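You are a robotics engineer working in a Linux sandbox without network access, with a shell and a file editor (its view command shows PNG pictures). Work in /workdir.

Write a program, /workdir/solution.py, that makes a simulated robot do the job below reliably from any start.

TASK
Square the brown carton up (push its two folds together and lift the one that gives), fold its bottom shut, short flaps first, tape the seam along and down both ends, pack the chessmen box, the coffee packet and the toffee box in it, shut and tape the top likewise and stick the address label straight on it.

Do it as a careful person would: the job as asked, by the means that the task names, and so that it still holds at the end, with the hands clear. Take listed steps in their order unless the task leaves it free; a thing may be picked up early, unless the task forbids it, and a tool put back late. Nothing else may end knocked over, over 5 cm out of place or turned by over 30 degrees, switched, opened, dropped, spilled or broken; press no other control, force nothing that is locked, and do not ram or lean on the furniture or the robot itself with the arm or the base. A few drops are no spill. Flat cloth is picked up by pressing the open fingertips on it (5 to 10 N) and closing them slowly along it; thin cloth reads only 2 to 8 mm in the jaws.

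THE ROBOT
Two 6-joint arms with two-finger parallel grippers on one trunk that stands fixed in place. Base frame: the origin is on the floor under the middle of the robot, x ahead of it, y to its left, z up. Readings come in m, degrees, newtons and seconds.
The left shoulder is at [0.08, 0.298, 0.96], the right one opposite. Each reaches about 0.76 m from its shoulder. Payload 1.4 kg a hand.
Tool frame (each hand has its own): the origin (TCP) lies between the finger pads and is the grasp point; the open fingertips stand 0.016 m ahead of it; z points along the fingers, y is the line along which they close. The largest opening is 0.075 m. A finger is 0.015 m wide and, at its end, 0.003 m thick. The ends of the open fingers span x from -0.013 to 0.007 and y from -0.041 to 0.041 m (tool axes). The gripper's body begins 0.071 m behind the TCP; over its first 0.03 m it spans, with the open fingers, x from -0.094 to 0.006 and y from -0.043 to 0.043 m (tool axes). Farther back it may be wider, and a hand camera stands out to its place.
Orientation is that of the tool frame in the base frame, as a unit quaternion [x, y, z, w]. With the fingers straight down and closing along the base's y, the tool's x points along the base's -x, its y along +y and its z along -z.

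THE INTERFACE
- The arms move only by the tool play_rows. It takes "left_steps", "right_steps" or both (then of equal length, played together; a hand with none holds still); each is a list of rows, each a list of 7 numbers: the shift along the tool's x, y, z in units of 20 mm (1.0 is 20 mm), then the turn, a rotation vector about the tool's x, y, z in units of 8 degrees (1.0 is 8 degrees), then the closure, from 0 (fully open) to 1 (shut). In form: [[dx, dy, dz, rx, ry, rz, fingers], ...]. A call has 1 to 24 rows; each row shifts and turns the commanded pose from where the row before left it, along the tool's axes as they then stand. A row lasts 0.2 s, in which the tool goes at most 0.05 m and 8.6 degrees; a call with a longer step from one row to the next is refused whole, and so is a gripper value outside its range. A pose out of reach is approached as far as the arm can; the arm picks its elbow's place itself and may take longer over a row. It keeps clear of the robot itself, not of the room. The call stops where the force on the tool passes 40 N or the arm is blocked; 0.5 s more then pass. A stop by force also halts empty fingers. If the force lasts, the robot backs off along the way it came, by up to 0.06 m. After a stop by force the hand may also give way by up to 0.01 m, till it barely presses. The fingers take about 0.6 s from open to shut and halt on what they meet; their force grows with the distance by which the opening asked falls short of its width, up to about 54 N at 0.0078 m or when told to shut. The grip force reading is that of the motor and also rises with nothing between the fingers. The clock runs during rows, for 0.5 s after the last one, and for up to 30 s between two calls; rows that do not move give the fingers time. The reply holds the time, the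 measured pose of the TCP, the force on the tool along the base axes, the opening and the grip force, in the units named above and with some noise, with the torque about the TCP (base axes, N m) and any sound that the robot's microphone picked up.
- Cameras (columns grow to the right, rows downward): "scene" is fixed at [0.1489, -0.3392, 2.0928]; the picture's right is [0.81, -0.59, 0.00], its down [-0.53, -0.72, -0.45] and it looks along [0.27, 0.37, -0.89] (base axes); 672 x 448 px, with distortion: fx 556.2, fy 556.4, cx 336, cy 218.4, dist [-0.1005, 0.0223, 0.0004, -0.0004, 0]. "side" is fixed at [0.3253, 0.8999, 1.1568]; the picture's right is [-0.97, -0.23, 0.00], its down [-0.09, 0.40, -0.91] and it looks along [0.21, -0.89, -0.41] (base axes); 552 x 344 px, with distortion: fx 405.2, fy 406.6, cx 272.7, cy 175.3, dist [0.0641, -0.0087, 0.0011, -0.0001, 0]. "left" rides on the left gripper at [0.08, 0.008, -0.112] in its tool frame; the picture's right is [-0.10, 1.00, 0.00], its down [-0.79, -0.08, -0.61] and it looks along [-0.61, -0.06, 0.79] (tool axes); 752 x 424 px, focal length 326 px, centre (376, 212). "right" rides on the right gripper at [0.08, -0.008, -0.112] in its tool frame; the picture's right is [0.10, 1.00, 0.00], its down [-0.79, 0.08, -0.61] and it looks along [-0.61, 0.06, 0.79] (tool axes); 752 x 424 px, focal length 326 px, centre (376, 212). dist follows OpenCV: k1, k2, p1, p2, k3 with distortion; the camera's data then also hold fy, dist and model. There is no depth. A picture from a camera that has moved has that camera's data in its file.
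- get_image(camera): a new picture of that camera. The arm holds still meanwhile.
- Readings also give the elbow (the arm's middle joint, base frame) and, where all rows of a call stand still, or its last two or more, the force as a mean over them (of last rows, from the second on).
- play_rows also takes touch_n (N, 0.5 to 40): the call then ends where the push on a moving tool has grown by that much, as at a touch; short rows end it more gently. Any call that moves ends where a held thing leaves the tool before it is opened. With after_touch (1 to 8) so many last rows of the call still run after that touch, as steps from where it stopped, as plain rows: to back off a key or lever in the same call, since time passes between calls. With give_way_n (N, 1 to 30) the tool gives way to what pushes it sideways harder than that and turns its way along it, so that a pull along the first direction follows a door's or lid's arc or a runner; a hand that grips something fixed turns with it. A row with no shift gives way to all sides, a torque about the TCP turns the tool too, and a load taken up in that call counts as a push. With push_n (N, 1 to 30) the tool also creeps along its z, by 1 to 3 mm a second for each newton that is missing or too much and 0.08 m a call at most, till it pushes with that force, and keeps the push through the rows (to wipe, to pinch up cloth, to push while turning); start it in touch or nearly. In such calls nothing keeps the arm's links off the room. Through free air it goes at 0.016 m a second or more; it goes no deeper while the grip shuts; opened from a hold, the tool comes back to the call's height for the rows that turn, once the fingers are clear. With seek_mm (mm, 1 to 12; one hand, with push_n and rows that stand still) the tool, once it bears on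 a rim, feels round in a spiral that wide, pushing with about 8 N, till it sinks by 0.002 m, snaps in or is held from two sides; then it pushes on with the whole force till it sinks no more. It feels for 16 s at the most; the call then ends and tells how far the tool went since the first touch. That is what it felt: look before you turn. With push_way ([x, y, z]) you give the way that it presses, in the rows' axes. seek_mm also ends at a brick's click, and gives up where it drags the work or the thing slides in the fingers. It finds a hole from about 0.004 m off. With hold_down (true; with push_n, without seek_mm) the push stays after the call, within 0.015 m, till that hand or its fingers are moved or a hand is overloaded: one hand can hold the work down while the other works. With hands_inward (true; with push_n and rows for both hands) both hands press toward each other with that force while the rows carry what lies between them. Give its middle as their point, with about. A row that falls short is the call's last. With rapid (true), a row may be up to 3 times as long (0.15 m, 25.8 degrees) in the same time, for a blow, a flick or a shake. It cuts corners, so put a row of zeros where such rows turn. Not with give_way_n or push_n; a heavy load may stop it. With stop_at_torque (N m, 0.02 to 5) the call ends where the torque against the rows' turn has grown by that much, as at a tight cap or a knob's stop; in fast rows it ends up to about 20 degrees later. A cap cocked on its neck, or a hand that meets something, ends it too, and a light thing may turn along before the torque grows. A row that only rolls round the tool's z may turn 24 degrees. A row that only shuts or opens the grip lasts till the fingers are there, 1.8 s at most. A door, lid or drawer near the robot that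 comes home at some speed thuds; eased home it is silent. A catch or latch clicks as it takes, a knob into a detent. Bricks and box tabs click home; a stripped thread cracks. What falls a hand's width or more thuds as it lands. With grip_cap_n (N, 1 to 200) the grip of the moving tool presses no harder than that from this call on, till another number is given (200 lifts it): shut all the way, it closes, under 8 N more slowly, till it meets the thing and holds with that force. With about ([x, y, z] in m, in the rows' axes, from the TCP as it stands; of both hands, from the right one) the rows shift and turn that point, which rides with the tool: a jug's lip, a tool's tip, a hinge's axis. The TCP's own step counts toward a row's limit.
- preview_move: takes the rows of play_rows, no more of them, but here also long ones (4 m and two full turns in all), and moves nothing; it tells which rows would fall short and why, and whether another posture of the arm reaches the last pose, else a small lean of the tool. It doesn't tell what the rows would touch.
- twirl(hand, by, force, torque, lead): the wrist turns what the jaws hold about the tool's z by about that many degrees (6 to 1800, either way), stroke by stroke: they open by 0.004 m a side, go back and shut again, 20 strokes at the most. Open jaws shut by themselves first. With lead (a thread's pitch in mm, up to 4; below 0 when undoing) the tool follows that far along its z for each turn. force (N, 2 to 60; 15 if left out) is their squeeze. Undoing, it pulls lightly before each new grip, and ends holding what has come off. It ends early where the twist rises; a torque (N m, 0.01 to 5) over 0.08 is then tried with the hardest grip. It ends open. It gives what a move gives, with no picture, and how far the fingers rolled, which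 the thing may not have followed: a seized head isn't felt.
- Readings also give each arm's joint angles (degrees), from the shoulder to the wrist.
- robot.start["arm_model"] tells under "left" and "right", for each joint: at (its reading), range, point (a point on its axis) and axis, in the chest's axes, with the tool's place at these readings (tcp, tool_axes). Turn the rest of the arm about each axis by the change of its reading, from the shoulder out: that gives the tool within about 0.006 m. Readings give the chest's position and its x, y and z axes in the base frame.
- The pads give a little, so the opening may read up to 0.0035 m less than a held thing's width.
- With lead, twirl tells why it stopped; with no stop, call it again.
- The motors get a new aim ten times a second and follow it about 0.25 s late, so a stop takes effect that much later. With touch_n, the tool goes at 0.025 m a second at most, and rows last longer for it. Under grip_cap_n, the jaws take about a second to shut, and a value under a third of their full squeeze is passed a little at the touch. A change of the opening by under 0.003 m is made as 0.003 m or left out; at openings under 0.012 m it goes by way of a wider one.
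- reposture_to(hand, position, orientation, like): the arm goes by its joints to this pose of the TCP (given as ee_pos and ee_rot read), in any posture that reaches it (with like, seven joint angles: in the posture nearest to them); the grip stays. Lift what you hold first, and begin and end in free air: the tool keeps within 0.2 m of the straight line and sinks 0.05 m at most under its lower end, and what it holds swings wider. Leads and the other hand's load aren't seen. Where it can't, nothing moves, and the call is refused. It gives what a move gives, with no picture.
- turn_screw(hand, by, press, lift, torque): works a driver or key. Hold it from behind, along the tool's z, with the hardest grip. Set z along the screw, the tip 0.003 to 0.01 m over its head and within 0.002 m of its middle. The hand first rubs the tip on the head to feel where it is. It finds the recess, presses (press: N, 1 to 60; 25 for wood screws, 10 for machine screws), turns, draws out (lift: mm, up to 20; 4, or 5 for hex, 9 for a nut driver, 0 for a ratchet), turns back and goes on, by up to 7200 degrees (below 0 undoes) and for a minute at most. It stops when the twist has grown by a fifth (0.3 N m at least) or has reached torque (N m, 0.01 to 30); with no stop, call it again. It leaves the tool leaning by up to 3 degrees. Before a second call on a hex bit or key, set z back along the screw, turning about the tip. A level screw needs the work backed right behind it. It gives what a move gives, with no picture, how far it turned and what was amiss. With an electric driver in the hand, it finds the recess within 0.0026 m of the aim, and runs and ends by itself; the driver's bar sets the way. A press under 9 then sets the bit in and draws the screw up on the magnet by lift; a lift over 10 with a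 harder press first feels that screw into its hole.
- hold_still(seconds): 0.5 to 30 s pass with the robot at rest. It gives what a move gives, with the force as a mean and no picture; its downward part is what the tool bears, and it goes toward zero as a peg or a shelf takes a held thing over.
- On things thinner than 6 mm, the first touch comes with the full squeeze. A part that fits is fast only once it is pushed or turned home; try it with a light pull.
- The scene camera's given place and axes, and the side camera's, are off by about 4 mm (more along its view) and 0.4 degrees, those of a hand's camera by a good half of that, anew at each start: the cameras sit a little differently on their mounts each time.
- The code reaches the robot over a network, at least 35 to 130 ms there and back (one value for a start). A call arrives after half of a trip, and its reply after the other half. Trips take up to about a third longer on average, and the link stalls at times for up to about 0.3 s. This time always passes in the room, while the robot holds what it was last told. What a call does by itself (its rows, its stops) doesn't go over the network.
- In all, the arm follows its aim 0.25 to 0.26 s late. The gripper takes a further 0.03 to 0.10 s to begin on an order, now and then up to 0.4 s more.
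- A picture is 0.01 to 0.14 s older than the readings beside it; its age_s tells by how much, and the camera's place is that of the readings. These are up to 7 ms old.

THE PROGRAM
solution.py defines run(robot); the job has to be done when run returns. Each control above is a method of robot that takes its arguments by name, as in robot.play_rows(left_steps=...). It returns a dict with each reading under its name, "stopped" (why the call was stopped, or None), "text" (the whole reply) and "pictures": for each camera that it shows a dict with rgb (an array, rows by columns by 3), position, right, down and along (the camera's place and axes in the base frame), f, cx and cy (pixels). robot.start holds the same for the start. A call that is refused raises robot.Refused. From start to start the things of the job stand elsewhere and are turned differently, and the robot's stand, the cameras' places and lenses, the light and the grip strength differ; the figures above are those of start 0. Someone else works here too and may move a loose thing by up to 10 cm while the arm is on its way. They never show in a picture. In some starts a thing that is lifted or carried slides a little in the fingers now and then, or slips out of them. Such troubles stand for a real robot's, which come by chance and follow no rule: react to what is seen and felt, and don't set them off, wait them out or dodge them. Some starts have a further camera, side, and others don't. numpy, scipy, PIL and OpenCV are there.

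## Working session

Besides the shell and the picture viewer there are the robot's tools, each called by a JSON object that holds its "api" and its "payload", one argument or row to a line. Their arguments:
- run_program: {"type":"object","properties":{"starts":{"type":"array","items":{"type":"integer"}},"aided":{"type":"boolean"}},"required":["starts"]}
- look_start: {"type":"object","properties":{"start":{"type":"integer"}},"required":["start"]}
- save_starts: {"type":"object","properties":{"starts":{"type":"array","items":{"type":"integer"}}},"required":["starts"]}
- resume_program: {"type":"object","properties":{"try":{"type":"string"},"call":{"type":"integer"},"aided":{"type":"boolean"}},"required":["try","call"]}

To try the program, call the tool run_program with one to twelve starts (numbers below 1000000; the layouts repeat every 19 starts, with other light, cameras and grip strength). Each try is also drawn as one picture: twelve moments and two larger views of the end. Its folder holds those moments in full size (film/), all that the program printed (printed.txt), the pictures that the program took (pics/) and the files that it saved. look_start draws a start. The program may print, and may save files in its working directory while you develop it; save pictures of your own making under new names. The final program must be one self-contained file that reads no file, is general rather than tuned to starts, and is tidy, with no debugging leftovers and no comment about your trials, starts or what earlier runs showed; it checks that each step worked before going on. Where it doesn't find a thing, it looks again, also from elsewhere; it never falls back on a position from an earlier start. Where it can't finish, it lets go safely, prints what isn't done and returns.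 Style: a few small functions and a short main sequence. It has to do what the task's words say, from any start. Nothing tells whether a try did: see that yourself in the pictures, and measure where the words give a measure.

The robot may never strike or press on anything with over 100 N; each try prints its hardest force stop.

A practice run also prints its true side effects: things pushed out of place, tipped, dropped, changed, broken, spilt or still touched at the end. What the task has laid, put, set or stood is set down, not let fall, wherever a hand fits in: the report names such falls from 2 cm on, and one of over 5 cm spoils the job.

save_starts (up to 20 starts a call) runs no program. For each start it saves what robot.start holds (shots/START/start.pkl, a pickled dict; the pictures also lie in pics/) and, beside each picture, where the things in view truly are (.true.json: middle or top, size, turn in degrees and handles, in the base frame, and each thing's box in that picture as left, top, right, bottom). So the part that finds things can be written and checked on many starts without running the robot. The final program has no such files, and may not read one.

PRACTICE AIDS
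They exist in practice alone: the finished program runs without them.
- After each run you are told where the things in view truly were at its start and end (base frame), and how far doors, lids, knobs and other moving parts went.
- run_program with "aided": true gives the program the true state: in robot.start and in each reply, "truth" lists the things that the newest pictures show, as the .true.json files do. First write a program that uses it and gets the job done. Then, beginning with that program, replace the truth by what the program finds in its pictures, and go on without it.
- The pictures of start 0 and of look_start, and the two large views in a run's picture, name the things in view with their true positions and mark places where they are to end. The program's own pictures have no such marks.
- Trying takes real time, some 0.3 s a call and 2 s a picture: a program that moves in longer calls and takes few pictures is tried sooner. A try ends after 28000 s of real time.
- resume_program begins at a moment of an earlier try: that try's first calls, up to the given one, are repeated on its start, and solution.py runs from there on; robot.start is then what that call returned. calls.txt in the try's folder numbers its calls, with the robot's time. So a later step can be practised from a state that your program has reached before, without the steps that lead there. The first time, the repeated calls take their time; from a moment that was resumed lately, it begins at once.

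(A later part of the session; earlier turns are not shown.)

```bash
cd /workdir; cat src/30_hand.py src/35_square.py src/40_handle.py src/45_fold.py
```

```text
def grid(xs, ys, yaws):
    """Poses on the floor's plan; x and y are in centimetres."""
    turns = [turn(Z, yaw) for yaw in yaws]
    return [pose((x / 100, y / 100, 0), R) for x, y, R in product(xs, ys, turns)]


def effort(A, B):
    """A handicap for going from one pose to another."""
    return 3 * np.linalg.norm((A - B)[:2, 3]) + 0.25 * np.linalg.norm((A - B)[:3, :3])


def set_on(thing, T, lift=0.0):
    """The thing in this pose, but at the height where it rests on the table."""
    return thing.moved(up(T, TABLE + lift - thing.moved(T).boxes()[..., 2].min()))


def footprint(T, *spans):
    """A place on the table, as rectangles around a pose."""
    return Thing(up(T, TABLE - T[2, 3]), [block(x, y, (0, 0.15)) for x, y in spans])


def confirm(b, room, name, views=None):
    """Make sure, with the hand close by, that a thing is still where it was."""
    before = room.things[name]
    require(locate(room, name, views or look(b), [before]), f"the {name} is out of sight")
    require(effort(before.pose, room.things[name].pose) < 0.1, f"the {name} has moved")
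    return room.things[name]


def clamp(b, hand, width, force=200):
    b.grip(hand, 1, 6, grip_cap_n=force)
    require(0.85 * width - 0.002 < b.opening(hand) < width + 0.006, f"the {hand} hand has no proper grip")
    b.clamped[hand] = b.opening(hand)


def let_go(b, room, hand, gap):
    room.held.pop(hand, None)
    b.load[hand] = (0, Z)
    b.grip(hand, max(0, 1 - gap / 0.075), 3)


def pick(b, room, hand, name, grip):
    """Take the gun or a good from above and lift it a little."""
    weight, force = (2, 16) if name in GOODS else (3, 200)
    b.closure[hand] = 0 if name in GOODS else 0.3
    room.travel(hand, up(room.things[name].pose @ grip, 0.055), keep=0.02, rest=1)
    thing = confirm(b, room, name)
    b.move(**{hand: [up(thing.pose @ grip, 0.05), thing.pose @ grip]}, speed=0.07)
    clamp(b, hand, thing.size[1], force)
    check(b, room, "gripped")
    room.homes.setdefault(name, thing.pose)
    room.held[hand], b.load[hand] = (name, grip), (weight, at(inv(grip), thing.parts.mean((0, 1))))
    b.move(**{hand: up(thing.pose @ grip, 0.025)}, speed=0.08)


def put(b, room, hand, T):
    name, grip = room.held[hand]
    thing = set_on(room.things[name], T)
    room.travel(hand, up(thing.pose @ grip, 0.025), keep=0.015, speed=0.15)
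    b.move(**{hand: thing.pose @ grip}, speed=0.05)
    check(b, room, "put")
    room.things[name] = thing
    let_go(b, room, hand, thing.size[1] + 0.03)
    b.move(**{hand: up(thing.pose @ grip, 0.055)}, speed=0.1)


def from_above(grip, *poses):
    return [up(T @ grip, z) for T in poses for z in (0.055, 0)]


def pressers(hand, points):
    """Options for pressing on these points with the edge of the shut fingers."""
    side = 1 if hand == "left" else -1
    for azimuth, tilt, facing in product(range(-30, 121, 15), (25, 40, 52, 62), (1, -1)):
        R = turn(Z, -side * azimuth) @ turn(Y, -tilt) @ turn(Z, 90 * facing) @ DOWN
        way = [tip(p, R, (0, -0.003 * facing, TIP)) for p in points]
        yield {hand: way + [back(way[0], 0.03), back(way[-1], 0.03)]}, tilt / 150 + abs(azimuth - 75) / 300, way


def drag(b, room, name, goal, spots, force):
    """Slide a thing toward the goal by fingertips on these spots of it, pressed down with this force."""
    thing, ways = room.things[name], {}
    poses = [blend(thing.pose, goal, s) for s in np.linspace(0, 1, 5)]
    for hand, spot in spots.items():
        ways[hand] = require(room.choose(pressers(hand, [at(T, spot) for T in poses]), ("fingers", name), gap=0), f"the {name} is out of reach")
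        b.closure[hand] = 1
        room.travel(hand, back(ways[hand][0], 0.03), keep=0.02, rest=1)
    confirm(b, room, name)
    room.things[name] = thing.moved(goal)
    b.move(**{h: [w[0], Step(w[0], -force * Z)] + [Step(B, force * (0.5 * unit((B - A)[:3, 3] + 1e-4 * Z) - Z)) for A, B in zip(w, w[1:])]
              for h, w in ways.items()}, speed=0.06)
    check(b, room, "dragged")
    b.move(**{h: [w[-1], back(w[-1], 0.03)] for h, w in ways.items()}, speed=0.08, rest=1)
    find(b, room, name, *(thing.moved(T) for T in poses[::-1]))
    rest(b, room, *spots)


def left_fold(flat):
    """The frame on the table at the middle of the lying carton's left fold, with y to the left."""
    return flat.wall(0) @ pose((-LONG / 2, -CARD, 0), aim(Y, -Z))


def at_folds(flat, angle, shift=0.0, force=0.0, away=0.0, height=0.0):
    """The left and the right fingertip on the folds when the carton has opened to this angle."""
    F, a, y = left_fold(flat), np.radians(angle), -shift * ramp(angle, flat.angle + 18, 100)
    across = np.array([0, LONG + WIDE * np.cos(a), -WIDE * np.sin(a)])
    left = tip((0, y + 0.002 + away, 0.01 * ramp(angle, 8, 30) + height), turn(X, -30) @ DOWN, (0, -0.003, TIP))
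    right = tip((0, y - away, height - 0.003) - across, turn(X, 30) @ DOWN, (0, -0.0375, TIP))
    push = force * F[:3, :3] @ unit(across)
    return Step(F @ left, -push - 3 * Z * (force > 0 and angle < 6)), Step(F @ right, push, (0, -0.0375, TIP))


def on_top(tube, angle, force=0.0, roll=1.0):
    """The right fingertip on the lying tube's upper wall, which it shears to this angle."""
    a, R = np.radians(angle), leaning(45 * ramp(roll, 0.2, 1), 32 + 18 * roll, 12 - 17 * ramp(roll, 0, 0.5))
    T = tip((0, 0.065 - LONG - WIDE * np.cos(a), WIDE * np.sin(a) + 2 * CARD), R, (0.007, 0.0375, TIP))
    return Step(left_fold(tube) @ T, -force * Z, (0, 0.0375, TIP))


def squared(flat, shift):
    return Carton(left_fold(flat) @ pose((0, -shift - LONG / 2, WIDE / 2 + CARD), LYING))


def squaring_place(room, skip=()):
    """Where the flat carton should lie, how far it goes to the right while it opens, and the space that all this takes."""
    flat, options = room.things["carton"], []
    goals = [flat.pose] + [T @ pose(flat.pose[2, 3] * Z, LYING) for T in grid(range(36, 51, 2), range(2, 35, 2), range(-10, 31, 8))]
    for shift in (0.03, 0.08, 0.12, 0.16, 0.2):
        tube = squared(flat, shift)
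        left, right = zip(at_folds(flat, flat.angle, away=0.012), at_folds(flat, 100, shift))
        ways = dict(left=[s.T for s in left], right=[s.T for s in (*right, *(on_top(tube, a, 0, ramp(a, 102, 135)) for a in (100, 112, 124, 135)))] + scoop(tube))
        for T in goals:
            D = T @ inv(flat.pose)
            options.append(({h: D @ w for h, w in ways.items()}, 0.3 * effort(T, flat.pose) + 0.45 * (T is not flat.pose) + 1.5 * abs(shift - 0.08), (T, shift)))

    def space(T, shift):
        fingers = at(T, [block((-0.24, 0.24), (0, 0.02), (-0.03, 0.03))])
        return Thing(np.eye(4), [flat.moved(blend(flat.pose, T, s)).solid() for s in (0.25, 0.5, 0.75, 1)] + [squared(flat.moved(T), shift).solid(), fingers])

    least = min(0.005, room.spare(flat, ("carton", *skip), 0.07) - 0.004)
    T, shift = require(room.choose(options, ("carton", "fingers", *skip), 0.075, lambda option: room.spare(space(*option), ("carton", *skip), 0.07) > least),
                       "there is no room to square the carton")
    return T, shift, space(T, shift)


def open_up(b, room, shift):
    """Push the flat carton's folds together and lift the right one, which gives."""
    b.closure.update(left=1, right=0)
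    flat = room.things["carton"]
    for hand, step in zip(HANDS, at_folds(flat, flat.angle, away=0.012, height=0.025)):
        room.travel(hand, step.T, rest=1)
    flat = confirm(b, room, "carton")
    b.pair([at_folds(flat, flat.angle, 0, *how) for how in ((0, 0.012, 0.02), (0, 0.012, 0.001), (0, 0, 0.001), (8, 0, 0))], speed=0.04)
    check(b, room, "pushed")
    room.things["carton"] = squared(flat, shift)
    room.homes["carton"] = room.things["carton"].pose
    for stage in (((6, 8), (7, 17)), ((12, 12), (16, 9), (20, 8), (30, 6), (40, 4), (50, 4)), [(a, 4) for a in range(60, 101, 10)]):
        b.pair([at_folds(flat, max(angle, flat.angle), shift, force if angle > flat.angle else 4) for angle, force in stage], speed=0.07)
        check(b, room, stage[-1])


def overbend(b, room):
    """Shear the open tube well past square and hold it there, so that it springs back to square."""
    tube, left = room.things["carton"], b.goal["left"].T
    b.move(left=pose(-0.002 * tube.pose[:3, 0]) @ left, right=on_top(tube, 100, roll=0), speed=0.06)
    b.move(right=on_top(tube, 102, 8, 0))
    check(b, room, "on top")
    b.move(left=[back(left, 0.03), pose(-0.03 * tube.pose[:3, 0]) @ back(left, 0.07)])
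    rest(b, room, "left")
    b.move(right=[on_top(tube, a, 8, (a - 102) / 33) for a in range(105, 136, 5)], speed=0.08)
    check(b, room, "over")
    b.wait(20)
    room.things["carton"] = tube
    b.move(right=[on_top(tube, a, 3) for a in range(135, 89, -5)] + [up(on_top(tube, 90).T, 0.04)], speed=0.08)


def square(b, room):
    for _ in range(4):
        T, shift, _ = squaring_place(room)
        if T is room.things["carton"].pose:
            open_up(b, room, shift)
            overbend(b, room)
            rest(b, room, "right")
            return require(abs(find(b, room, "carton", *postures(room)).angle - 90) < 12, "the carton doesn't stay square")
        drag(b, room, "carton", T, dict(left=(-0.13, 0.006, 0), right=(0.13, 0.006, 0)), 5)
    raise Trouble("the flat carton doesn't slide into place")


HOLD = on_flap(-0.03, 0.055, -52, -1)
TILT = 24


def low_way(carton, goal, lift):
    """Poses of the carton on a way to the goal that just clears the table."""
    return [set_on(carton, blend(carton.pose, goal, s), lift).pose for s in np.linspace(0, 1, 9)]


def hold(b, room, hand="right", side=0, grip=HOLD):
    """Take the carton by an open flap."""
    b.closure[hand] = 0.4
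    room.travel(hand, back(room.things["carton"].flap(side) @ grip, 0.06), keep=0.02, rest=1)
    T = confirm(b, room, "carton").flap(side) @ grip
    b.move(**{hand: [back(T, 0.05), T]}, speed=0.08)
    clamp(b, hand, CARD)
    check(b, room, "held")


def release(b, room, hand):
    let_go(b, room, hand, 0.035)
    b.move(**{hand: back(b.goal[hand].T, 0.06)}, rest=1)
    return find(b, room, "carton")


def bring(b, room, place):
    """Slide the open carton to a pose by one of its flaps."""
    for _ in range(4):
        carton = room.things["carton"] = room.things["carton"].renamed(place[:3, :3])
        goal, options = set_on(carton, place).pose, []
        if effort(goal, carton.pose) < 0.065:
            return
        for share, hand, side, skew, facing in product((1, 0.5, 0.25), HANDS, range(4), (52, 30, 10, -15), (-1, 1)):
            T, grip = blend(carton.pose, goal, share), on_flap(0.03 * facing * (1 - side % 2), 0.055, skew * facing, facing)
            poses = [back(c.flap(side) @ grip, d) for c in (carton, carton.moved(T)) for d in (0.06, 0)]
            options.append(({hand: poses}, 2 * (1 - share) + side % 2 / 3 + abs(skew - 45) / 200, (hand, side, grip, T)))
        hand, side, grip, T = require(room.choose(options, ("carton",), 0.045), "no flap of the carton is within reach")
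        print("  bring", hand, side, carton, "->", T[:2, 3].round(3), room.ease)  # dbg
        rest(b, room, HANDS[hand == "left"])
        hold(b, room, hand, side, grip)
        room.things["carton"] = room.things["carton"].moved(T)
        end = room.things["carton"].flap(side) @ grip
        b.move(**{hand: pose(0.007 * unit((end - b.goal[hand].T)[:3, 3] * (1, 1, 0))) @ end}, speed=0.08)
        release(b, room, hand)
        rest(b, room, hand)


def scoop(lying):
    """The right hand's poses before and on the upper flap of the lying carton."""
    T = lying.flap(2, 0) @ pose(0.065 * Z) @ spun(X, TILT) @ pose(-0.065 * Z) @ HOLD
    return [back(T, 0.06), T]


def stand(b, room):
    """Lift the lying carton by its upper flap and stand it on its far end."""
    if room.things["carton"].stands():
        return
    if not room.choose([({"right": scoop(room.things["carton"])}, 0, True)], ("carton",), 0.05, least=0.1):
        bring(b, room, room.homes["carton"])
    b.closure["right"] = 0.35
    room.travel("right", scoop(room.things["carton"])[0], keep=0.015, rest=1)
    carton = confirm(b, room, "carton")
    edge = carton.flap(0, under=True) @ pose((0, -CARD, FLAP * (carton.under[0] < 45)))
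    tipped = [edge @ spun(X, t) @ inv(edge) @ carton.pose for t in np.linspace(0, TILT, 4)]
    grip, goal = inv(carton.pose) @ carton.flap(2, 0) @ HOLD, set_on(carton, room.places["work"].pose @ spun(Z, 180))
    b.move(right=scoop(carton), speed=0.06)
    b.grip("right", 0.8, 2)
    b.move(right=[tip(at(T @ grip, TIP * Z), b.goal["right"].T[:3, :3]) for T in tipped], speed=0.08)
    clamp(b, "right", CARD)
    room.things["carton"] = goal.renamed(room.places["work"].pose[:3, :3])
    b.move(right=[T @ grip for T in low_way(carton.moved(tipped[-1]), goal.pose, 0.02)], speed=0.1, spin=25)
    b.move(right=goal.pose @ grip, speed=0.04)
    check(b, room, "stood")
    release(b, room, "right")
    room.places.pop("flat", None)


def at_ends(T, force=0.0, away=0.0):
    """The left and the right fingertip on the end walls of a carton in this pose."""
    axle, end = np.array([0, 0.035, -0.008]), (LONG / 2 + CARD + 0.002 + away) * X
    pivot = aim(Z, T[:3, 0]) @ turn(X, 40 * T[2, 2] - 15) @ leaning(0, 51) @ turn(Z, -35 * T[2, 2])
    return Step(T @ tip(axle + end, leaning(-90, 70, -26)), -force * T[:3, 0]), Step(tip(at(T, axle - end), pivot), force * T[:3, 0])


def lay(b, room):
    """Take the standing carton between both hands and roll it onto its side: the left one drives, the right one is the pivot."""
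    if not room.things["carton"].stands():
        return
    bring(b, room, room.places["work"].pose)
    b.closure.update(left=1, right=1)
    for hand, step in zip(HANDS, at_ends(room.things["carton"].pose, away=0.025)):
        room.travel(hand, step.T, keep=0.02, rest=1)
    carton = confirm(b, room, "carton")
    goal = set_on(carton, room.places["lying"].pose @ spun(X, 90))
    b.pair([at_ends(carton.pose, away=0.02), at_ends(carton.pose), at_ends(carton.pose, 10)], speed=0.04)
    check(b, room, "squeezed")
    room.things["carton"] = goal.renamed(LYING)
    room.homes["carton"] = room.things["carton"].pose
    b.pair([at_ends(T, 10) for T in low_way(carton, goal.pose, 0.03)], speed=0.1, spin=30)
    check(b, room, "turned")
    b.pair([at_ends(goal.pose, 10), at_ends(goal.pose), at_ends(goal.pose, away=0.025)], speed=0.04)
    rest(b, room, "left")
    find(b, room, "carton")


def pusher(carton, side, fold, along, R, finger=0.0, out=0.058):
    """A fingertip that pushes on the outside of a flap; R is in the carton's axes."""
    flap = carton.flap(side, fold)
    T = tip(at(flap, (along, -CARD - 0.003, out)), carton.pose[:3, :3] @ R, (0.002, finger, TIP - 0.002))
    return Step(T, (6, 4)[side % 2] * ramp(fold, -1, 10) * flap[:3, 1])


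def on_far_flap(carton, fold):
    R = leaning(0, np.interp(fold, (0, 90, 160), (0, 15, 25)), np.interp(fold, (30, 90), (-28, -8)))
    return pusher(carton, 1, fold, np.interp(fold, (50, 90), (-0.04, -0.005)), R)


def on_left_flap(carton, fold):
    return pusher(carton, 2, fold, 0.075, leaning(-90, np.interp(fold, (-20, 20), (40, 50))))


def astride(carton, fold):
    """The right hand, open around its long flap, with the inner finger on the near short flap."""
    return pusher(carton, 3, fold, 0.065, HOLD[:3, :3], out=0.05)


def holder(carton, along, aside=0.0):
    """The right hand's pose with a fingertip on each shut flap."""
    return carton.pose @ tip((along, aside, TOP), leaning(52, 57), (0.007, 0, TIP))


def fold_far(b, room):
    """The left hand starts the far short flap in its jaws and then creases it so far in that it stays level."""
    c = room.things["carton"]
    upright, aside = c.flap(0, 0) @ HOLD, c.flap(0, -12) @ HOLD
    if c.over[1] < 15:
        way = [c.flap(1, a) @ on_flap(-0.005, 0.053, 38, 1) for a in range(0, 51, 10)]
        b.closure["left"] = 0.3
        room.travel("left", back(way[0], 0.05), keep=0.02)
        b.move(left=way[0], speed=0.08)
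        clamp(b, "left", CARD)
        b.move(left=way, right=[blend(upright, aside, s) for s in np.linspace(0, 1, 6)], spin=25)
        c.over[1] = 25
        b.move(left=way[3], right=upright)
        b.grip("left", 0.6, 2)
        b.move(left=back(way[3], 0.05), speed=0.1)
    b.closure["left"] = 1
    folds = np.linspace(0, 160 if c.under[0] < 45 else 150, 17)
    way = [on_far_flap(c, a) for a in folds]
    room.travel("left", way[0].T, keep=0.02)
    c.over[1] = 88
    b.move(left=way, right=[blend(upright, aside, ramp(a, 80, 120)) for a in folds], speed=0.07)
    check(b, room, "flap 1")
    b.wait(10)
    b.move(left=[way[-3].T, way[-6].T, back(way[-7].T, 0.1)], right=[aside, upright], speed=0.1)


def fold_near(b, room):
    """The left hand creases the near short flap; the right one holds it down until the left long flap lies over it."""
    c = room.things["carton"]
    way = [pusher(c, 3, a, -0.025, leaning(-90, np.interp(a, (30, 90), (45, 27)), np.interp(a, (30, 90), (0, -20)))) for a in range(-20, 101, 10)]
    room.travel("left", up(way[0].T, 0.03), keep=0.02)
    c.over[3] = 55
    b.move(left=way, speed=0.07)
    check(b, room, "flap 3")
    b.move(left=back(way[-3].T, 0.1))
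    way = [on_left_flap(c, a) for a in range(-20, 91, 10)]
    room.travel("left", way[0].T, keep=0.02)
    b.closure["right"] = 0.63
    b.move(right=c.flap(0, 0) @ pose(0.012 * Y) @ HOLD, speed=0.03)
    b.move(right=[up(astride(c, 20).T, 0.01), astride(c, 20).T, astride(c, 40).T] + [astride(c, a) for a in range(60, 101, 10)], speed=0.08)
    check(b, room, "astride")
    down, inward, c.over[2:] = astride(c, 100), c.pose[:3, 1], (50, 80)
    b.move(left=way, right=[Step(down.T, down.wrench[:3] - 0.7 * (s.wrench[:3] @ inward) * inward) for s in way], speed=0.07)
    check(b, room, "flap 2")
    b.move(left=[s.T for s in way[:4:-1]], speed=0.1)


def fold_long(b, room):
    """The left hand presses its long flap down, the right one folds the other and then holds both."""
    c = room.things["carton"]
    way = [pusher(c, 2, a, -0.085, leaning(-95, 55)).T for a in range(30, 91, 15)]
    b.closure["left"] = 1
    room.travel("left", way[0], keep=0.01)
    c.over[1:] = 90
    b.move(left=way + [Step(way[-1], -15 * Z)], speed=0.1)
    check(b, room, "again")
    if c.over[0] < 15:
        way = [c.flap(0, a) @ on_flap(-0.055, 0.053, -58, -1) for a in range(0, 51, 10)]
        b.move(right=[c.flap(0, 0) @ pose(0.012 * Y * (b.closure["right"] < 1)) @ HOLD, way[0]], speed=0.08)
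        clamp(b, "right", CARD)
        b.move(right=way, spin=25)
        c.over[0] = 26
        b.move(right=way[3])
        b.grip("right", 0.6, 2)
        b.move(right=pose(0.04 * c.flap(0, 30)[:3, 2]) @ way[3])
    way = [pusher(c, 0, a, np.interp(a, (40, 90), (0.06, 0.07)), leaning(np.interp(a, (20, 90), (25, 52)), 57), finger=-0.039) for a in range(0, 91, 15)]
    b.closure["right"] = 0
    room.travel("right", up(way[0].T, 0.03), keep=0.008)
    c.over[0] = 90
    b.move(right=way + [Step(holder(c, 0.04), -18 * Z)], speed=0.07)
    b.move(left=back(b.goal["left"].T, 0.08))
    check(b, room, "shut")


def fold(b, room):
    """Fold the standing carton's upper end shut, short flaps first. The right hand stays on it."""
    if room.things["carton"].over.max() < 15:
        bring(b, room, room.places["work"].pose)
    if room.things["carton"].over[0] < 15:
        hold(b, room)
    if room.things["carton"].over[2] < 30:
        fold_far(b, room)
        fold_near(b, room)
    fold_long(b, room)
```

```bash
cd /workdir; cat src/50_tape.py src/55_goods.py src/60_label.py src/70_places.py src/80_main.py
```

```text
END = LONG / 2 + CARD + RADIUS
TAPING = gun_grip(10)


def roller(carton, grip, x, z, slope, force=(0, 0, 0)):
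    """The gun's roller on the line of the seam, at a height over the shut flaps."""
    return Step(carton.pose @ gun_at((x, 0, z + TOP), X, slope) @ grip, carton.pose[:3, :3] @ force, at(inv(grip), ROLLER))


def sidestep(carton):
    """The right hand's way off the seam."""
    return [up(holder(carton, along, aside), z) for along, aside, z in ((0.04, 0, 0.008), (0.03, -0.05, 0.015), (-0.05, -0.125, 0.03))]


def move_gun(b, room, places, then=lambda T: [], fits=None):
    """The left hand lays the gun on one of these places, from where it can go on to the poses then(place)."""
    gun = room.things["gun"]
    grips = [gun_grip(lean, -1) for lean in (35, 25, 45, 15, 5, -3)]
    options = [({"left": from_above(grip, T, gun.pose) + then(T)}, 0.2 * effort(T, gun.pose) + 0.05 * k, (grip, T)) for T in places for k, grip in enumerate(grips)]
    grip, T = require(room.choose(options, ("gun", "fingers"), 0.055, fits and (lambda option: fits(gun.moved(option[1])))), "the tape gun can't be moved")
    pick(b, room, "left", "gun", grip)
    put(b, room, "left", T)
    find(b, room, "gun")


def park_gun(b, room):
    """Lay the gun out of the carton's way and so that the left hand can take it for taping."""
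    def clear(gun):
        return room.besides(**room.places).spare(gun, ("gun",), 0.09) / 0.08

    gun = room.things["gun"]
    if not room.choose([({"left": from_above(TAPING, gun.pose)}, 0, gun)], ("gun", "fingers"), 0.055, clear):
        places = [T @ MODELS["gun"].pose for T in grid(range(20, 45, 3), range(48, 79, 3), range(-70, 1, 10))]
        move_gun(b, room, places, partial(from_above, TAPING), clear)


def lead_roller(b, carton, grip, *way, speed=0.03, rest=0):
    """Draw the roller through these points and tell where it has got to."""
    b.move(left=[roller(carton, grip, *point) for point in way], speed=speed, rest=rest)
    rolled(b, carton, grip)  # dbg
    return at(inv(carton.pose) @ b.tool("left") @ inv(grip), ROLLER) - TOP * Z


def tape_near_end(draw):
    """Roll up the near wall, lead the roller over the edge against the tape's pull and press it on the flaps."""
    draw((-END - 0.02, -0.043, 84), (-END, -0.043, 84), (-END, -0.043, 84, 6 * X), rest=3)
    draw((-END, -0.008, 84, 5.5 * X))
    draw((-END, -0.002, 84, 2 * X), (0.005 - END, RADIUS + 0.005, 80, X))
    x = -0.09
    for _ in range(6):
        lag = -0.09 - draw((x, RADIUS + 0.002, 75, 0.5 * X))[0]
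        if lag < 0.005:
            return require(draw((x, RADIUS, 75, -12 * Z))[2] > -0.01, "the roller is off the carton")
        x += lag
    raise Trouble("the tape gun is stuck")


def tape_far_end(b, draw):
    """Keep the roller pressed down until it drops off the edge, roll down the wall and tilt the blade into the tape."""
    require(any(draw((x, RADIUS, 48, (0.5, 0, -7)))[2] < 0 for x in (0.13, 0.14, 0.15, 0.16)), "the roller doesn't pass the edge")
    wall = draw((END + 0.022, -0.005, 44), (END + 0.02, -0.027, 40), (END + 0.004, -0.027, 40), (END + 0.004, -0.027, 40, -5 * X), rest=1)[0]
    draw((wall - 0.001, -0.027, 40, -6 * X), (wall - 0.001, -0.035, 40, -6 * X))
    whole = "snap" not in b.heard
    draw((wall - 0.001, -0.047, 40, -6 * X))
    b.heard = ""
    for slope in range(49, 66, 4):
        draw((wall - 0.001, -0.047, slope, -6 * X))
        if "snap" in b.heard:
            break
    draw((wall + 0.005, -0.047, slope), (END + 0.04, -0.04, 55))
    require("snap" in b.heard, "the tape isn't cut")
    require(whole, "the tape has torn")


def tape(b, room):
    """The left hand draws the gun up the near end, along the seam and down the far end; the right hand holds the carton."""
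    pick(b, room, "left", "gun", TAPING)
    room.travel("left", roller(room.things["carton"], TAPING, -END - 0.025, -0.02, 84).T, keep=0.02, rest=1)
    c = confirm(b, room, "carton")
    draw = partial(lead_roller, b, c, TAPING)
    tape_near_end(draw)
    b.heard = ""
    b.move(right=sidestep(c), speed=0.1)
    draw((-0.02, RADIUS, 62, (0.5, 0, -12)), (0.09, RADIUS, 50, (0.5, 0, -12)), speed=0.04)
    require("rip" in b.heard, "no tape comes off the roll")
    b.move(right=[up(holder(c, -0.02), 0.03), holder(c, -0.02), Step(holder(c, -0.02), -18 * Z)], speed=0.1)
    draw((0.1, RADIUS, 48, (0.5, 0, -7)))
    tape_far_end(b, draw)
    b.move(right=[b.goal["right"].T, up(b.goal["right"].T, 0.04)])
    rest(b, room, "right")
    require(find(b, room, "carton", *postures(room)).over.min() > 75, "the tape doesn't hold the flaps")


def brick_grip(good, azimuth, lean, along=0.0, tilt=0):
    """The tool's pose in a good's frame, with the jaws across its width."""
    return spun(Z, azimuth) @ pose((along, 0, good.size[2] / 2 - 0.006 - 0.00015 * max(lean, 0)), turn(X, tilt) @ leaning(0, lean))


def grips_on(room, name):
    """The hands and grips, with handicaps, that can take a good where it lies."""
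    good = room.things[name]
    grips = [(hand, brick_grip(good, azimuth, lean, -end * (good.size[0] / 2 - 0.025), tilt), 0.4 * end + lean / 400 + abs(tilt) / 30)
             for hand, azimuth, lean, end, tilt in product(HANDS, (0, 180), range(0, 51, 10), (0, 1), (0, -10, 10))]
    grips = [g for g in grips if room.body.arm[g[0]].solve(good.pose @ g[1])[1] > 3]
    return [(hand, grip, cost) for hand, grip, cost in grips if room.choose([({hand: from_above(grip, good.pose)}, 0, True)], (name,), 0.075)]


def packing_grip(room, name, good):
    """Which way round the left hand can take a good with upright fingers, or None."""
    return room.choose([({"left": from_above(brick_grip(good, a, -3, 0.008), good.pose)}, 0, a) for a in (0, 180)], (name,), 0.075, least=0.3)


def shift(b, room, name, places, wanted):
    """Put a good on one of these places where it is as wanted."""
    good = room.things[name]
    places = sorted((up(T, good.pose[2, 3]) for T in places), key=partial(effort, good.pose))
    places = islice((T for T in places if room.spare(good.moved(T), (name,), 0.015) > 0.03 and wanted(good.moved(T))), 60)
    grips = sorted(grips_on(room, name), key=lambda g: g[2])[:24]
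    options = [({hand: from_above(grip, T, good.pose)}, cost + 0.2 * effort(T, good.pose), (hand, grip, T))
               for place in places for T in (place, place @ spun(Z, 180)) for hand, grip, cost in grips]
    hand, grip, T = require(room.choose(options, (name,), 0.075), f"there is no place for the {name}")
    pick(b, room, hand, name, grip)
    put(b, room, hand, T)
    find(b, room, name)
    rest(b, room, hand)


def fetch(b, room, name):
    """Draw a good that no hand can grip nearer, with a fingertip on its top."""
    good, options = room.things[name], []
    for T in (T @ good.pose for T in grid(range(-24, 0, 2), range(-16, 17, 2), [0])):
        for hand, along in product(HANDS, (0, -0.025, 0.025)):
            spot = (along, 0, good.size[2] / 2)
            far = np.linalg.norm((at(good.pose, spot) - b.arm[hand].base)[:2])
            options.append((effort(T, good.pose) + 5 * max(far, 0.68) + 2 * abs(along), hand, spot, T))
    least = min(0.005, room.spare(good, (name,)) - 0.003)
    for _, hand, spot, T in sorted(options, key=lambda option: option[0]):
        if (room.spare(good.moved(T), (name,)) > 0.025 and all(room.spare(good.moved(blend(good.pose, T, s)), (name,)) > least for s in (0.25, 0.5, 0.75))
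                and len(grips_on(room.besides(**{name: good.moved(T)}), name)) > 4
                and room.choose(pressers(hand, [at(good.pose, spot), at(T, spot)]), ("fingers", name), 0)):
            return drag(b, room, name, T, {hand: spot}, 5)
    raise Trouble(f"the {name} is out of reach")


def lowered(carton, good, across, floor):
    """The left hand's pose with a good inside the open carton."""
    R = turn(X, 180 * across - 0.7) @ turn(Y, -13 * ramp(floor, 0.09, 0.2))
    return carton.pose @ pose((-0.005, across, floor + good.size[2] / 2 + 0.18 * abs(across) - RIM[1]), R) @ brick_grip(good, 0, -3, 0.008)


def stow(b, room, name):
    """Set a good down in the open carton: two side by side, the third on top of them."""
    good = room.things[name]
    across, floor = (0.032, -0.035, 0)[len(room.packed)], max(room.packed) if len(room.packed) == 2 else 0
    pick(b, room, "left", name, brick_grip(good, packing_grip(room, name, good), -3, 0.008))
    room.travel("left", lowered(room.things["carton"], good, 0, 0.21), keep=0.02, speed=0.15, rest=1)
    inside = partial(lowered, confirm(b, room, "carton"), good)
    b.move(left=[inside(0, 0.2), inside(0, 0.14), inside(0, 0.075), inside(across, 0.055)], speed=0.08)
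    b.move(left=inside(across, floor), speed=0.05)
    check(b, room, "down")
    require(b.opening("left") > 0.03 and (b.tool("left") - b.goal["left"].T)[2, 3] < 0.012, f"the {name} isn't down in the carton")
    let_go(b, room, "left", good.size[1] + 0.007)
    room.packed.append(room.things.pop(name).size[2])
    b.move(left=[inside(across, floor + 0.03), inside(0, floor + 0.05), inside(0, 0.18)], speed=0.08)


def gather(b, room):
    """Slide the open carton aside and draw the goods within reach."""
    bring(b, room, room.places["packing"].pose)
    for name in sorted((name for name in GOODS if name in room.things), key=lambda name: room.things[name].pose[0, 3]):
        for _ in range(3):
            if len(grips_on(room, name)) < 2:
                fetch(b, room, name)


def pack(b, room, name):
    def handy(good):
        return packing_grip(room, name, good) is not None

    while name in room.things:
        gather(b, room)
        if not handy(room.things[name]):
            shift(b, room, name, grid(range(26, 55, 2), range(-6, 31, 2), range(0, 180, 20)), lambda good: handy(good) and handy(good.moved(pose((0.01, -0.01, 0)) @ good.pose)))
        require(handy(room.things[name]), f"the {name} doesn't lie where it was put")
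        stow(b, room, name)


STUCK = pose((0, 0.028, TOP))


def pinch(T, azimuth, pitch, depth=0.015, gap=0.0):
    """The left hand with its lower finger under the free left corner of a label in the pose T."""
    corner = (0.011 * ramp(-azimuth, 55, 110) - 0.057, 0.038, 0)
    return T @ tip(corner, turn(Z, azimuth) @ turn(Y, pitch) @ aim(X, -Y), (-0.002, gap / 2, TIP - depth))


def wiper(T, azimuth, x, y=-0.012, z=0.0):
    return T @ STUCK @ tip((x, y, z), leaning(azimuth, 50), (0.007, 0, TIP))


def label_angles(room, least):
    """The left hand's azimuth and pitch on the label and the right hand's azimuth on the carton, or None."""
    T, label = room.things["carton"].pose, room.things["label"].pose
    left = [({"left": [pinch(label, azimuth, pitch, depth, 0.024) for depth in (0.015, -0.02)] + [up(pinch(T @ STUCK, azimuth + error, 27), z) for z in (0.11, 0.04) for error in (-6, 6)]},
             abs(pitch - 42) / 100 + abs(azimuth + 85) / 100, (azimuth, pitch)) for azimuth, pitch in product(range(-115, -69, 5), (35, 42, 50))]
    right = [({"right": [wiper(T, azimuth, *p) for p in ((0.02, -0.08, 0.03), (0.025,), (-0.04, 0.012))]}, -azimuth / 400, (azimuth,)) for azimuth in range(30, 91, 10)]
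    left, right = (room.choose(options, ("label", "feeder", *skip), 0.03, least=least) for options, skip in ((left, ()), (right, ["fingers"])))
    return left and right and left + right


def take_label(b, room, azimuth, pitch):
    b.closure["left"] = 0.6
    room.travel("right", pose((0.36, -0.46, 0.98), leaning(30, 20)))
    room.travel("left", pinch(room.things["label"].pose, azimuth, pitch, -0.02, 0.012), keep=0.015, rest=2)
    hand = partial(pinch, confirm(b, room, "label").pose, azimuth, pitch)
    b.move(left=[hand(-0.015, 0.012), hand(0.003, 0.012), hand(0.015, 0.022)], speed=0.03)
    b.closure["left"] = 1
    b.move(left=hand(0.015, 0.012), rest=1)
    check(b, room, "pinched")
    b.move(left=up(hand(0.015, 0.012), 0.05), speed=0.06)
    room.held["left"] = ("label", pinch(np.eye(4), azimuth, 0))
    b.move(left=up(hand(-0.02, 0.012), 0.09), speed=0.08)


def landing(b, room):
    """See how the label hangs; returns the left hand's way that rolls it down about its lowest corner, straight on the carton."""
    H, views = b.tool("left"), look(b)
    fingers = at(room.held["left"][1], TIP * Z)
    guesses = [MODELS["label"].moved(H @ inv(room.held["left"][1]) @ pose(fingers, turn((1, 2, 0), droop)) @ pose(-fingers)) for droop in (5, 15, 25)]
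    met, label = max((refine(views, [v.score("white") for v in views], guess, np.repeat([0.008, 10], 3)) for guess in guesses), key=lambda found: found[0])
    report(room, "label", label, met, 0)  # dbg
    print("   hangs", np.round(Rot.from_matrix((room.held["left"][1] @ inv(H) @ label.pose)[:3, :3]).as_rotvec(degrees=True)), (at(inv(label.pose) @ H, TIP * Z) - fingers).round(3))  # dbg
    if met <= 0.33 and locate(room, "label", views, [room.things["label"]]):
        let_go(b, room, "left", 0.03)
    require(met > 0.33, "the label isn't in the fingers")
    low, tilt = min(label.boxes()[0], key=lambda p: p[2]), pose(R=Rot.align_vectors([Z], [label.pose[:3, 2]])[0].as_matrix())
    rolls = [pose(low) @ blend(np.eye(4), tilt, s) @ pose(-low) for s in np.linspace(0, 1, 6)]
    across = confirm(b, room, "carton", views).pose @ STUCK @ inv(rolls[-1] @ label.pose)
    return [across @ tip(at(roll @ H, TIP * Z), H[:3, :3]) for roll in rolls[:-1]]


def stick_label(b, room, wiping):
    """Lay the label down, hold it with the right fingertips while the left hand lets go, and wipe it flat."""
    room.travel("left", up(room.things["carton"].pose @ STUCK @ room.held["left"][1] @ spun(X, -27), 0.11), keep=0.05)
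    b.closure["right"] = 0.6
    room.travel("right", viewpoint(at(room.things["carton"].pose @ STUCK, 0.04 * Z), 70, 55, 0.36), rest=2)
    way = landing(b, room)
    hand = partial(wiper, room.things["carton"].pose, wiping)
    room.travel("right", hand(0.02, -0.08, 0.03))
    b.move(left=[up(way[0], 0.015), *way], speed=0.03)
    check(b, room, "laid")
    b.move(right=[hand(0.025, z=0.02), hand(0.025), Step(hand(0.025), -8 * Z)], speed=0.06, rest=2)
    let_go(b, room, "left", 0.019)
    del room.things["label"]
    b.move(left=up(back(way[-1], 0.04), -0.01), speed=0.02)
    check(b, room, "out")
    rest(b, room, "left")
    b.move(right=[Step(hand(-0.04, 0.012), -8 * Z), hand(-0.04, 0.012), hand(-0.04, 0, 0.03)], speed=0.04)
    rest(b, room, "right")
    check(b, room, "wiped")


def check_label(b, room):
    views, place = look(b), MODELS["label"].moved(room.things["carton"].pose @ STUCK)
    met, label = refine(views, [v.score("white") for v in views], place, place.spread())
    report(room, "label", label, met, 0)  # dbg
    print("   label off", np.round(apart(label.pose, place.pose), 3))  # dbg
    require(met > 0.5 and apart(label.pose, place.pose)[1] < 10, "the label isn't straight on the carton")


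def address(b, room):
    """Stick the label on; first slide the carton to where the hands have room for that."""
    def good(carton):
        return room.spare(carton, ("carton",), 0.05) > 0.015 and label_angles(room.besides(carton=carton), 0.7)

    if "label" not in room.things:
        return check_label(b, room)
    for _ in range(3):
        if not room.held and not label_angles(room, 0.25):
            carton = room.things["carton"]
            goals = sorted((pose(carton.pose[:3, 3]) @ T for T in grid(range(-2, 9, 2), range(0, 17, 2), range(10, 51, 10))), key=partial(effort, carton.pose))
            goal = require(next(filter(good, map(carton.moved, goals)), None), "there is no room to stick the label on")
            drag(b, room, "carton", goal.pose, dict(left=(0.06, 0.045, TOP), right=(-0.06, -0.045, TOP)), 10)
    azimuth, pitch, wiping = require(label_angles(room, 0.15), "the carton doesn't slide")
    print("label", azimuth, pitch, wiping)  # dbg
    if not room.held:
        take_label(b, room, azimuth, pitch)
    stick_label(b, room, wiping)
    check_label(b, room)


def reserve(room, name, ideal, spans, poses, skip, yaws=(0,), overhang=0.05):
    """Choose a place near the ideal one where this footprint has room and the hands reach these poses(place)."""
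    ways = poses(np.eye(4))
    places = [pose(ideal[:3, 3]) @ T @ pose(R=ideal[:3, :3]) for T in grid(range(-5, 11), range(-7, 14), yaws)]
    options = [({h: T @ w for h, w in ways.items()}, 1.5 * effort(T, ideal), footprint(T, *spans)) for T in places]
    room.places[name] = require(room.choose(options, skip, 0.075, lambda place: room.spare(place, skip, overhang) > 0.01), f"there is no {name} place")
    print("place", name, room.places[name].pose[:2, 3], round(heading(room.places[name].pose)), room.ease)  # dbg
    return room.places[name].pose


def working_poses(T):
    ways = dict(left=[], right=[at_ends(set_on(Carton(T), T).pose, away=0.025)[1].T])
    for c in (set_on(Carton(T), T), set_on(Carton(T, under=SHUT), T)):
        ways["left"] += [on_far_flap(c, 0).T, on_left_flap(c, -20).T, roller(c, TAPING, -END - 0.025, -0.02, 84).T, roller(c, TAPING, -0.1, RADIUS, 72).T, roller(c, TAPING, END + 0.04, -0.04, 55).T,
                         roller(c, TAPING, END + 0.012, RADIUS, 45).T]
        ways["right"] += [astride(c, 100).T, holder(c, -0.02), *sidestep(c)]
    return ways


def lying_poses(T):
    lying = set_on(Carton(T), T @ spun(X, 90))
    left, right = at_ends(lying.pose, away=0.025)
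    return dict(left=[left.T], right=[right.T, *scoop(lying.renamed(turn(Z, -90) @ LYING))])


def packing_poses(T):
    c = set_on(Carton(T, under=SHUT), T)
    return dict(left=[lowered(c, GOODS["chessmen box"], *p) for p in ((0, 0.21), (0, 0.14), (0.032, 0), (-0.035, 0))], right=[c.flap(0) @ HOLD])


def plan_places(b, room):
    """Decide where the carton is squared, shut, laid on its side and packed."""
    loose = ("carton", "gun", *(name for name in GOODS if grips_on(room, name)))
    work = reserve(room, "work", pose((0.4, 0.13, 0), turn(Z, 48)), [((-0.12, 0.12), (-0.085, 0.085)), ((-0.175, 0.175), (-0.03, 0.03))], working_poses, loose, (0, -4))
    reserve(room, "lying", pose(work[:3, 3] + (0.04, -0.02, -TABLE), turn(Z, 103)), [((-0.14, 0.14), (-0.07, 0.13))], lying_poses, loose, (-6, 0, 6, 12), 0.1)
    reserve(room, "packing", pose((-0.02, 0.13, -TABLE)) @ work, [((-0.12, 0.12), (-0.085, 0.085))], packing_poses, loose, overhang=0.07)
    T, shift, room.places["flat"] = squaring_place(room, loose)
    print("flat", T[:2, 3], round(heading(T) + 90), shift, T is room.things["carton"].pose, room.ease)  # dbg


def make_room(b, room):
    """Clear the carton's places, and move goods from where it would later stand in the way of the hands."""
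    def aside(good, margin=0.025):
        later = room.besides(**{"carton": set_on(Carton(np.eye(4), under=SHUT), room.places["packing"].pose), name: good})
        return min(between(good, place.solid()) for place in room.places.values()) > margin and len(grips_on(later, name)) > 1

    park_gun(b, room)
    for name in GOODS:
        if name in room.things and grips_on(room, name) and not aside(room.things[name], 0.005):
            shift(b, room, name, grid(range(24, 65, 4), range(-44, 77, 4), range(0, 180, 30)), aside)


def free_hands(b, room):
    """Stop pressing, put back what is carried, let go of the carton and draw the hands back. Only the label stays in hand."""
    b.move(**{hand: b.goal[hand].T for hand in HANDS})
    for hand in HANDS:
        if hand in room.held and hand in b.clamped and b.opening(hand) > 0.01:
            put(b, room, hand, room.things[room.held[hand][0]].pose)
        elif hand in b.clamped or b.closure[hand] == 1 and b.opening(hand) > 0.001:
            let_go(b, room, hand, b.opening(hand) + 0.03)
            b.move(**{hand: back(b.goal[hand].T, 0.04)}, speed=0.08)
    rest(b, room, *(hand for hand in HANDS if hand not in room.held))


def review(b, room):
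    """See where everything is now."""
    views = look(b)
    for name in [name for name in room.things if name in MODELS and not room.held]:
        guesses = postures(room) if name == "carton" else [room.things[name]]
        if not locate(room, name, views, guesses) and name == "carton":
            find(b, room, name, *guesses)


def with_room(*steps):
    def step(b, room):
        for part in (make_room, *steps):
            part(b, room)
    return step


def put_gun_back(b, room):
    if effort(room.things["gun"].pose, room.homes["gun"]) > 0.08:
        move_gun(b, room, [room.homes["gun"]])
        rest(b, room, "left")


STEPS = [("find the things", survey), ("plan the work", plan_places), ("square the carton", with_room(square)), ("stand it up", with_room(stand)),
         ("shut and tape the bottom", with_room(fold, tape)), ("lay the carton on its side", with_room(lay)), ("stand it on its bottom", with_room(stand)),
         *((f"pack the {name}", partial(pack, name=name)) for name in GOODS),
         ("shut and tape the top", with_room(fold, tape)), ("stick the label on", address), ("put the tape gun back", put_gun_back)]


def attempt(b, room, step):
    """Do a step from free hands and a fresh look; if something goes wrong, begin it again."""
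    for _ in range(5):
        try:
            if room.places:
                free_hands(b, room)
                review(b, room)
            step(b, room)
            return True
        except (Trouble, b.robot.Refused) as trouble:
            print("Trouble:", trouble)
            troubled(b, room)  # dbg
    return False


def work(b, room, first=0, last=99):
    for k, (text, step) in list(enumerate(STEPS))[first:last + 1]:
        mark(b, room, k, text)
        if not attempt(b, room, step):
            print("Not done:", "; ".join(text for text, _ in STEPS[k:]))
            return attempt(b, room, free_hands)


def run(robot):
    b = Body(robot)
    work(b, Room(b))
```

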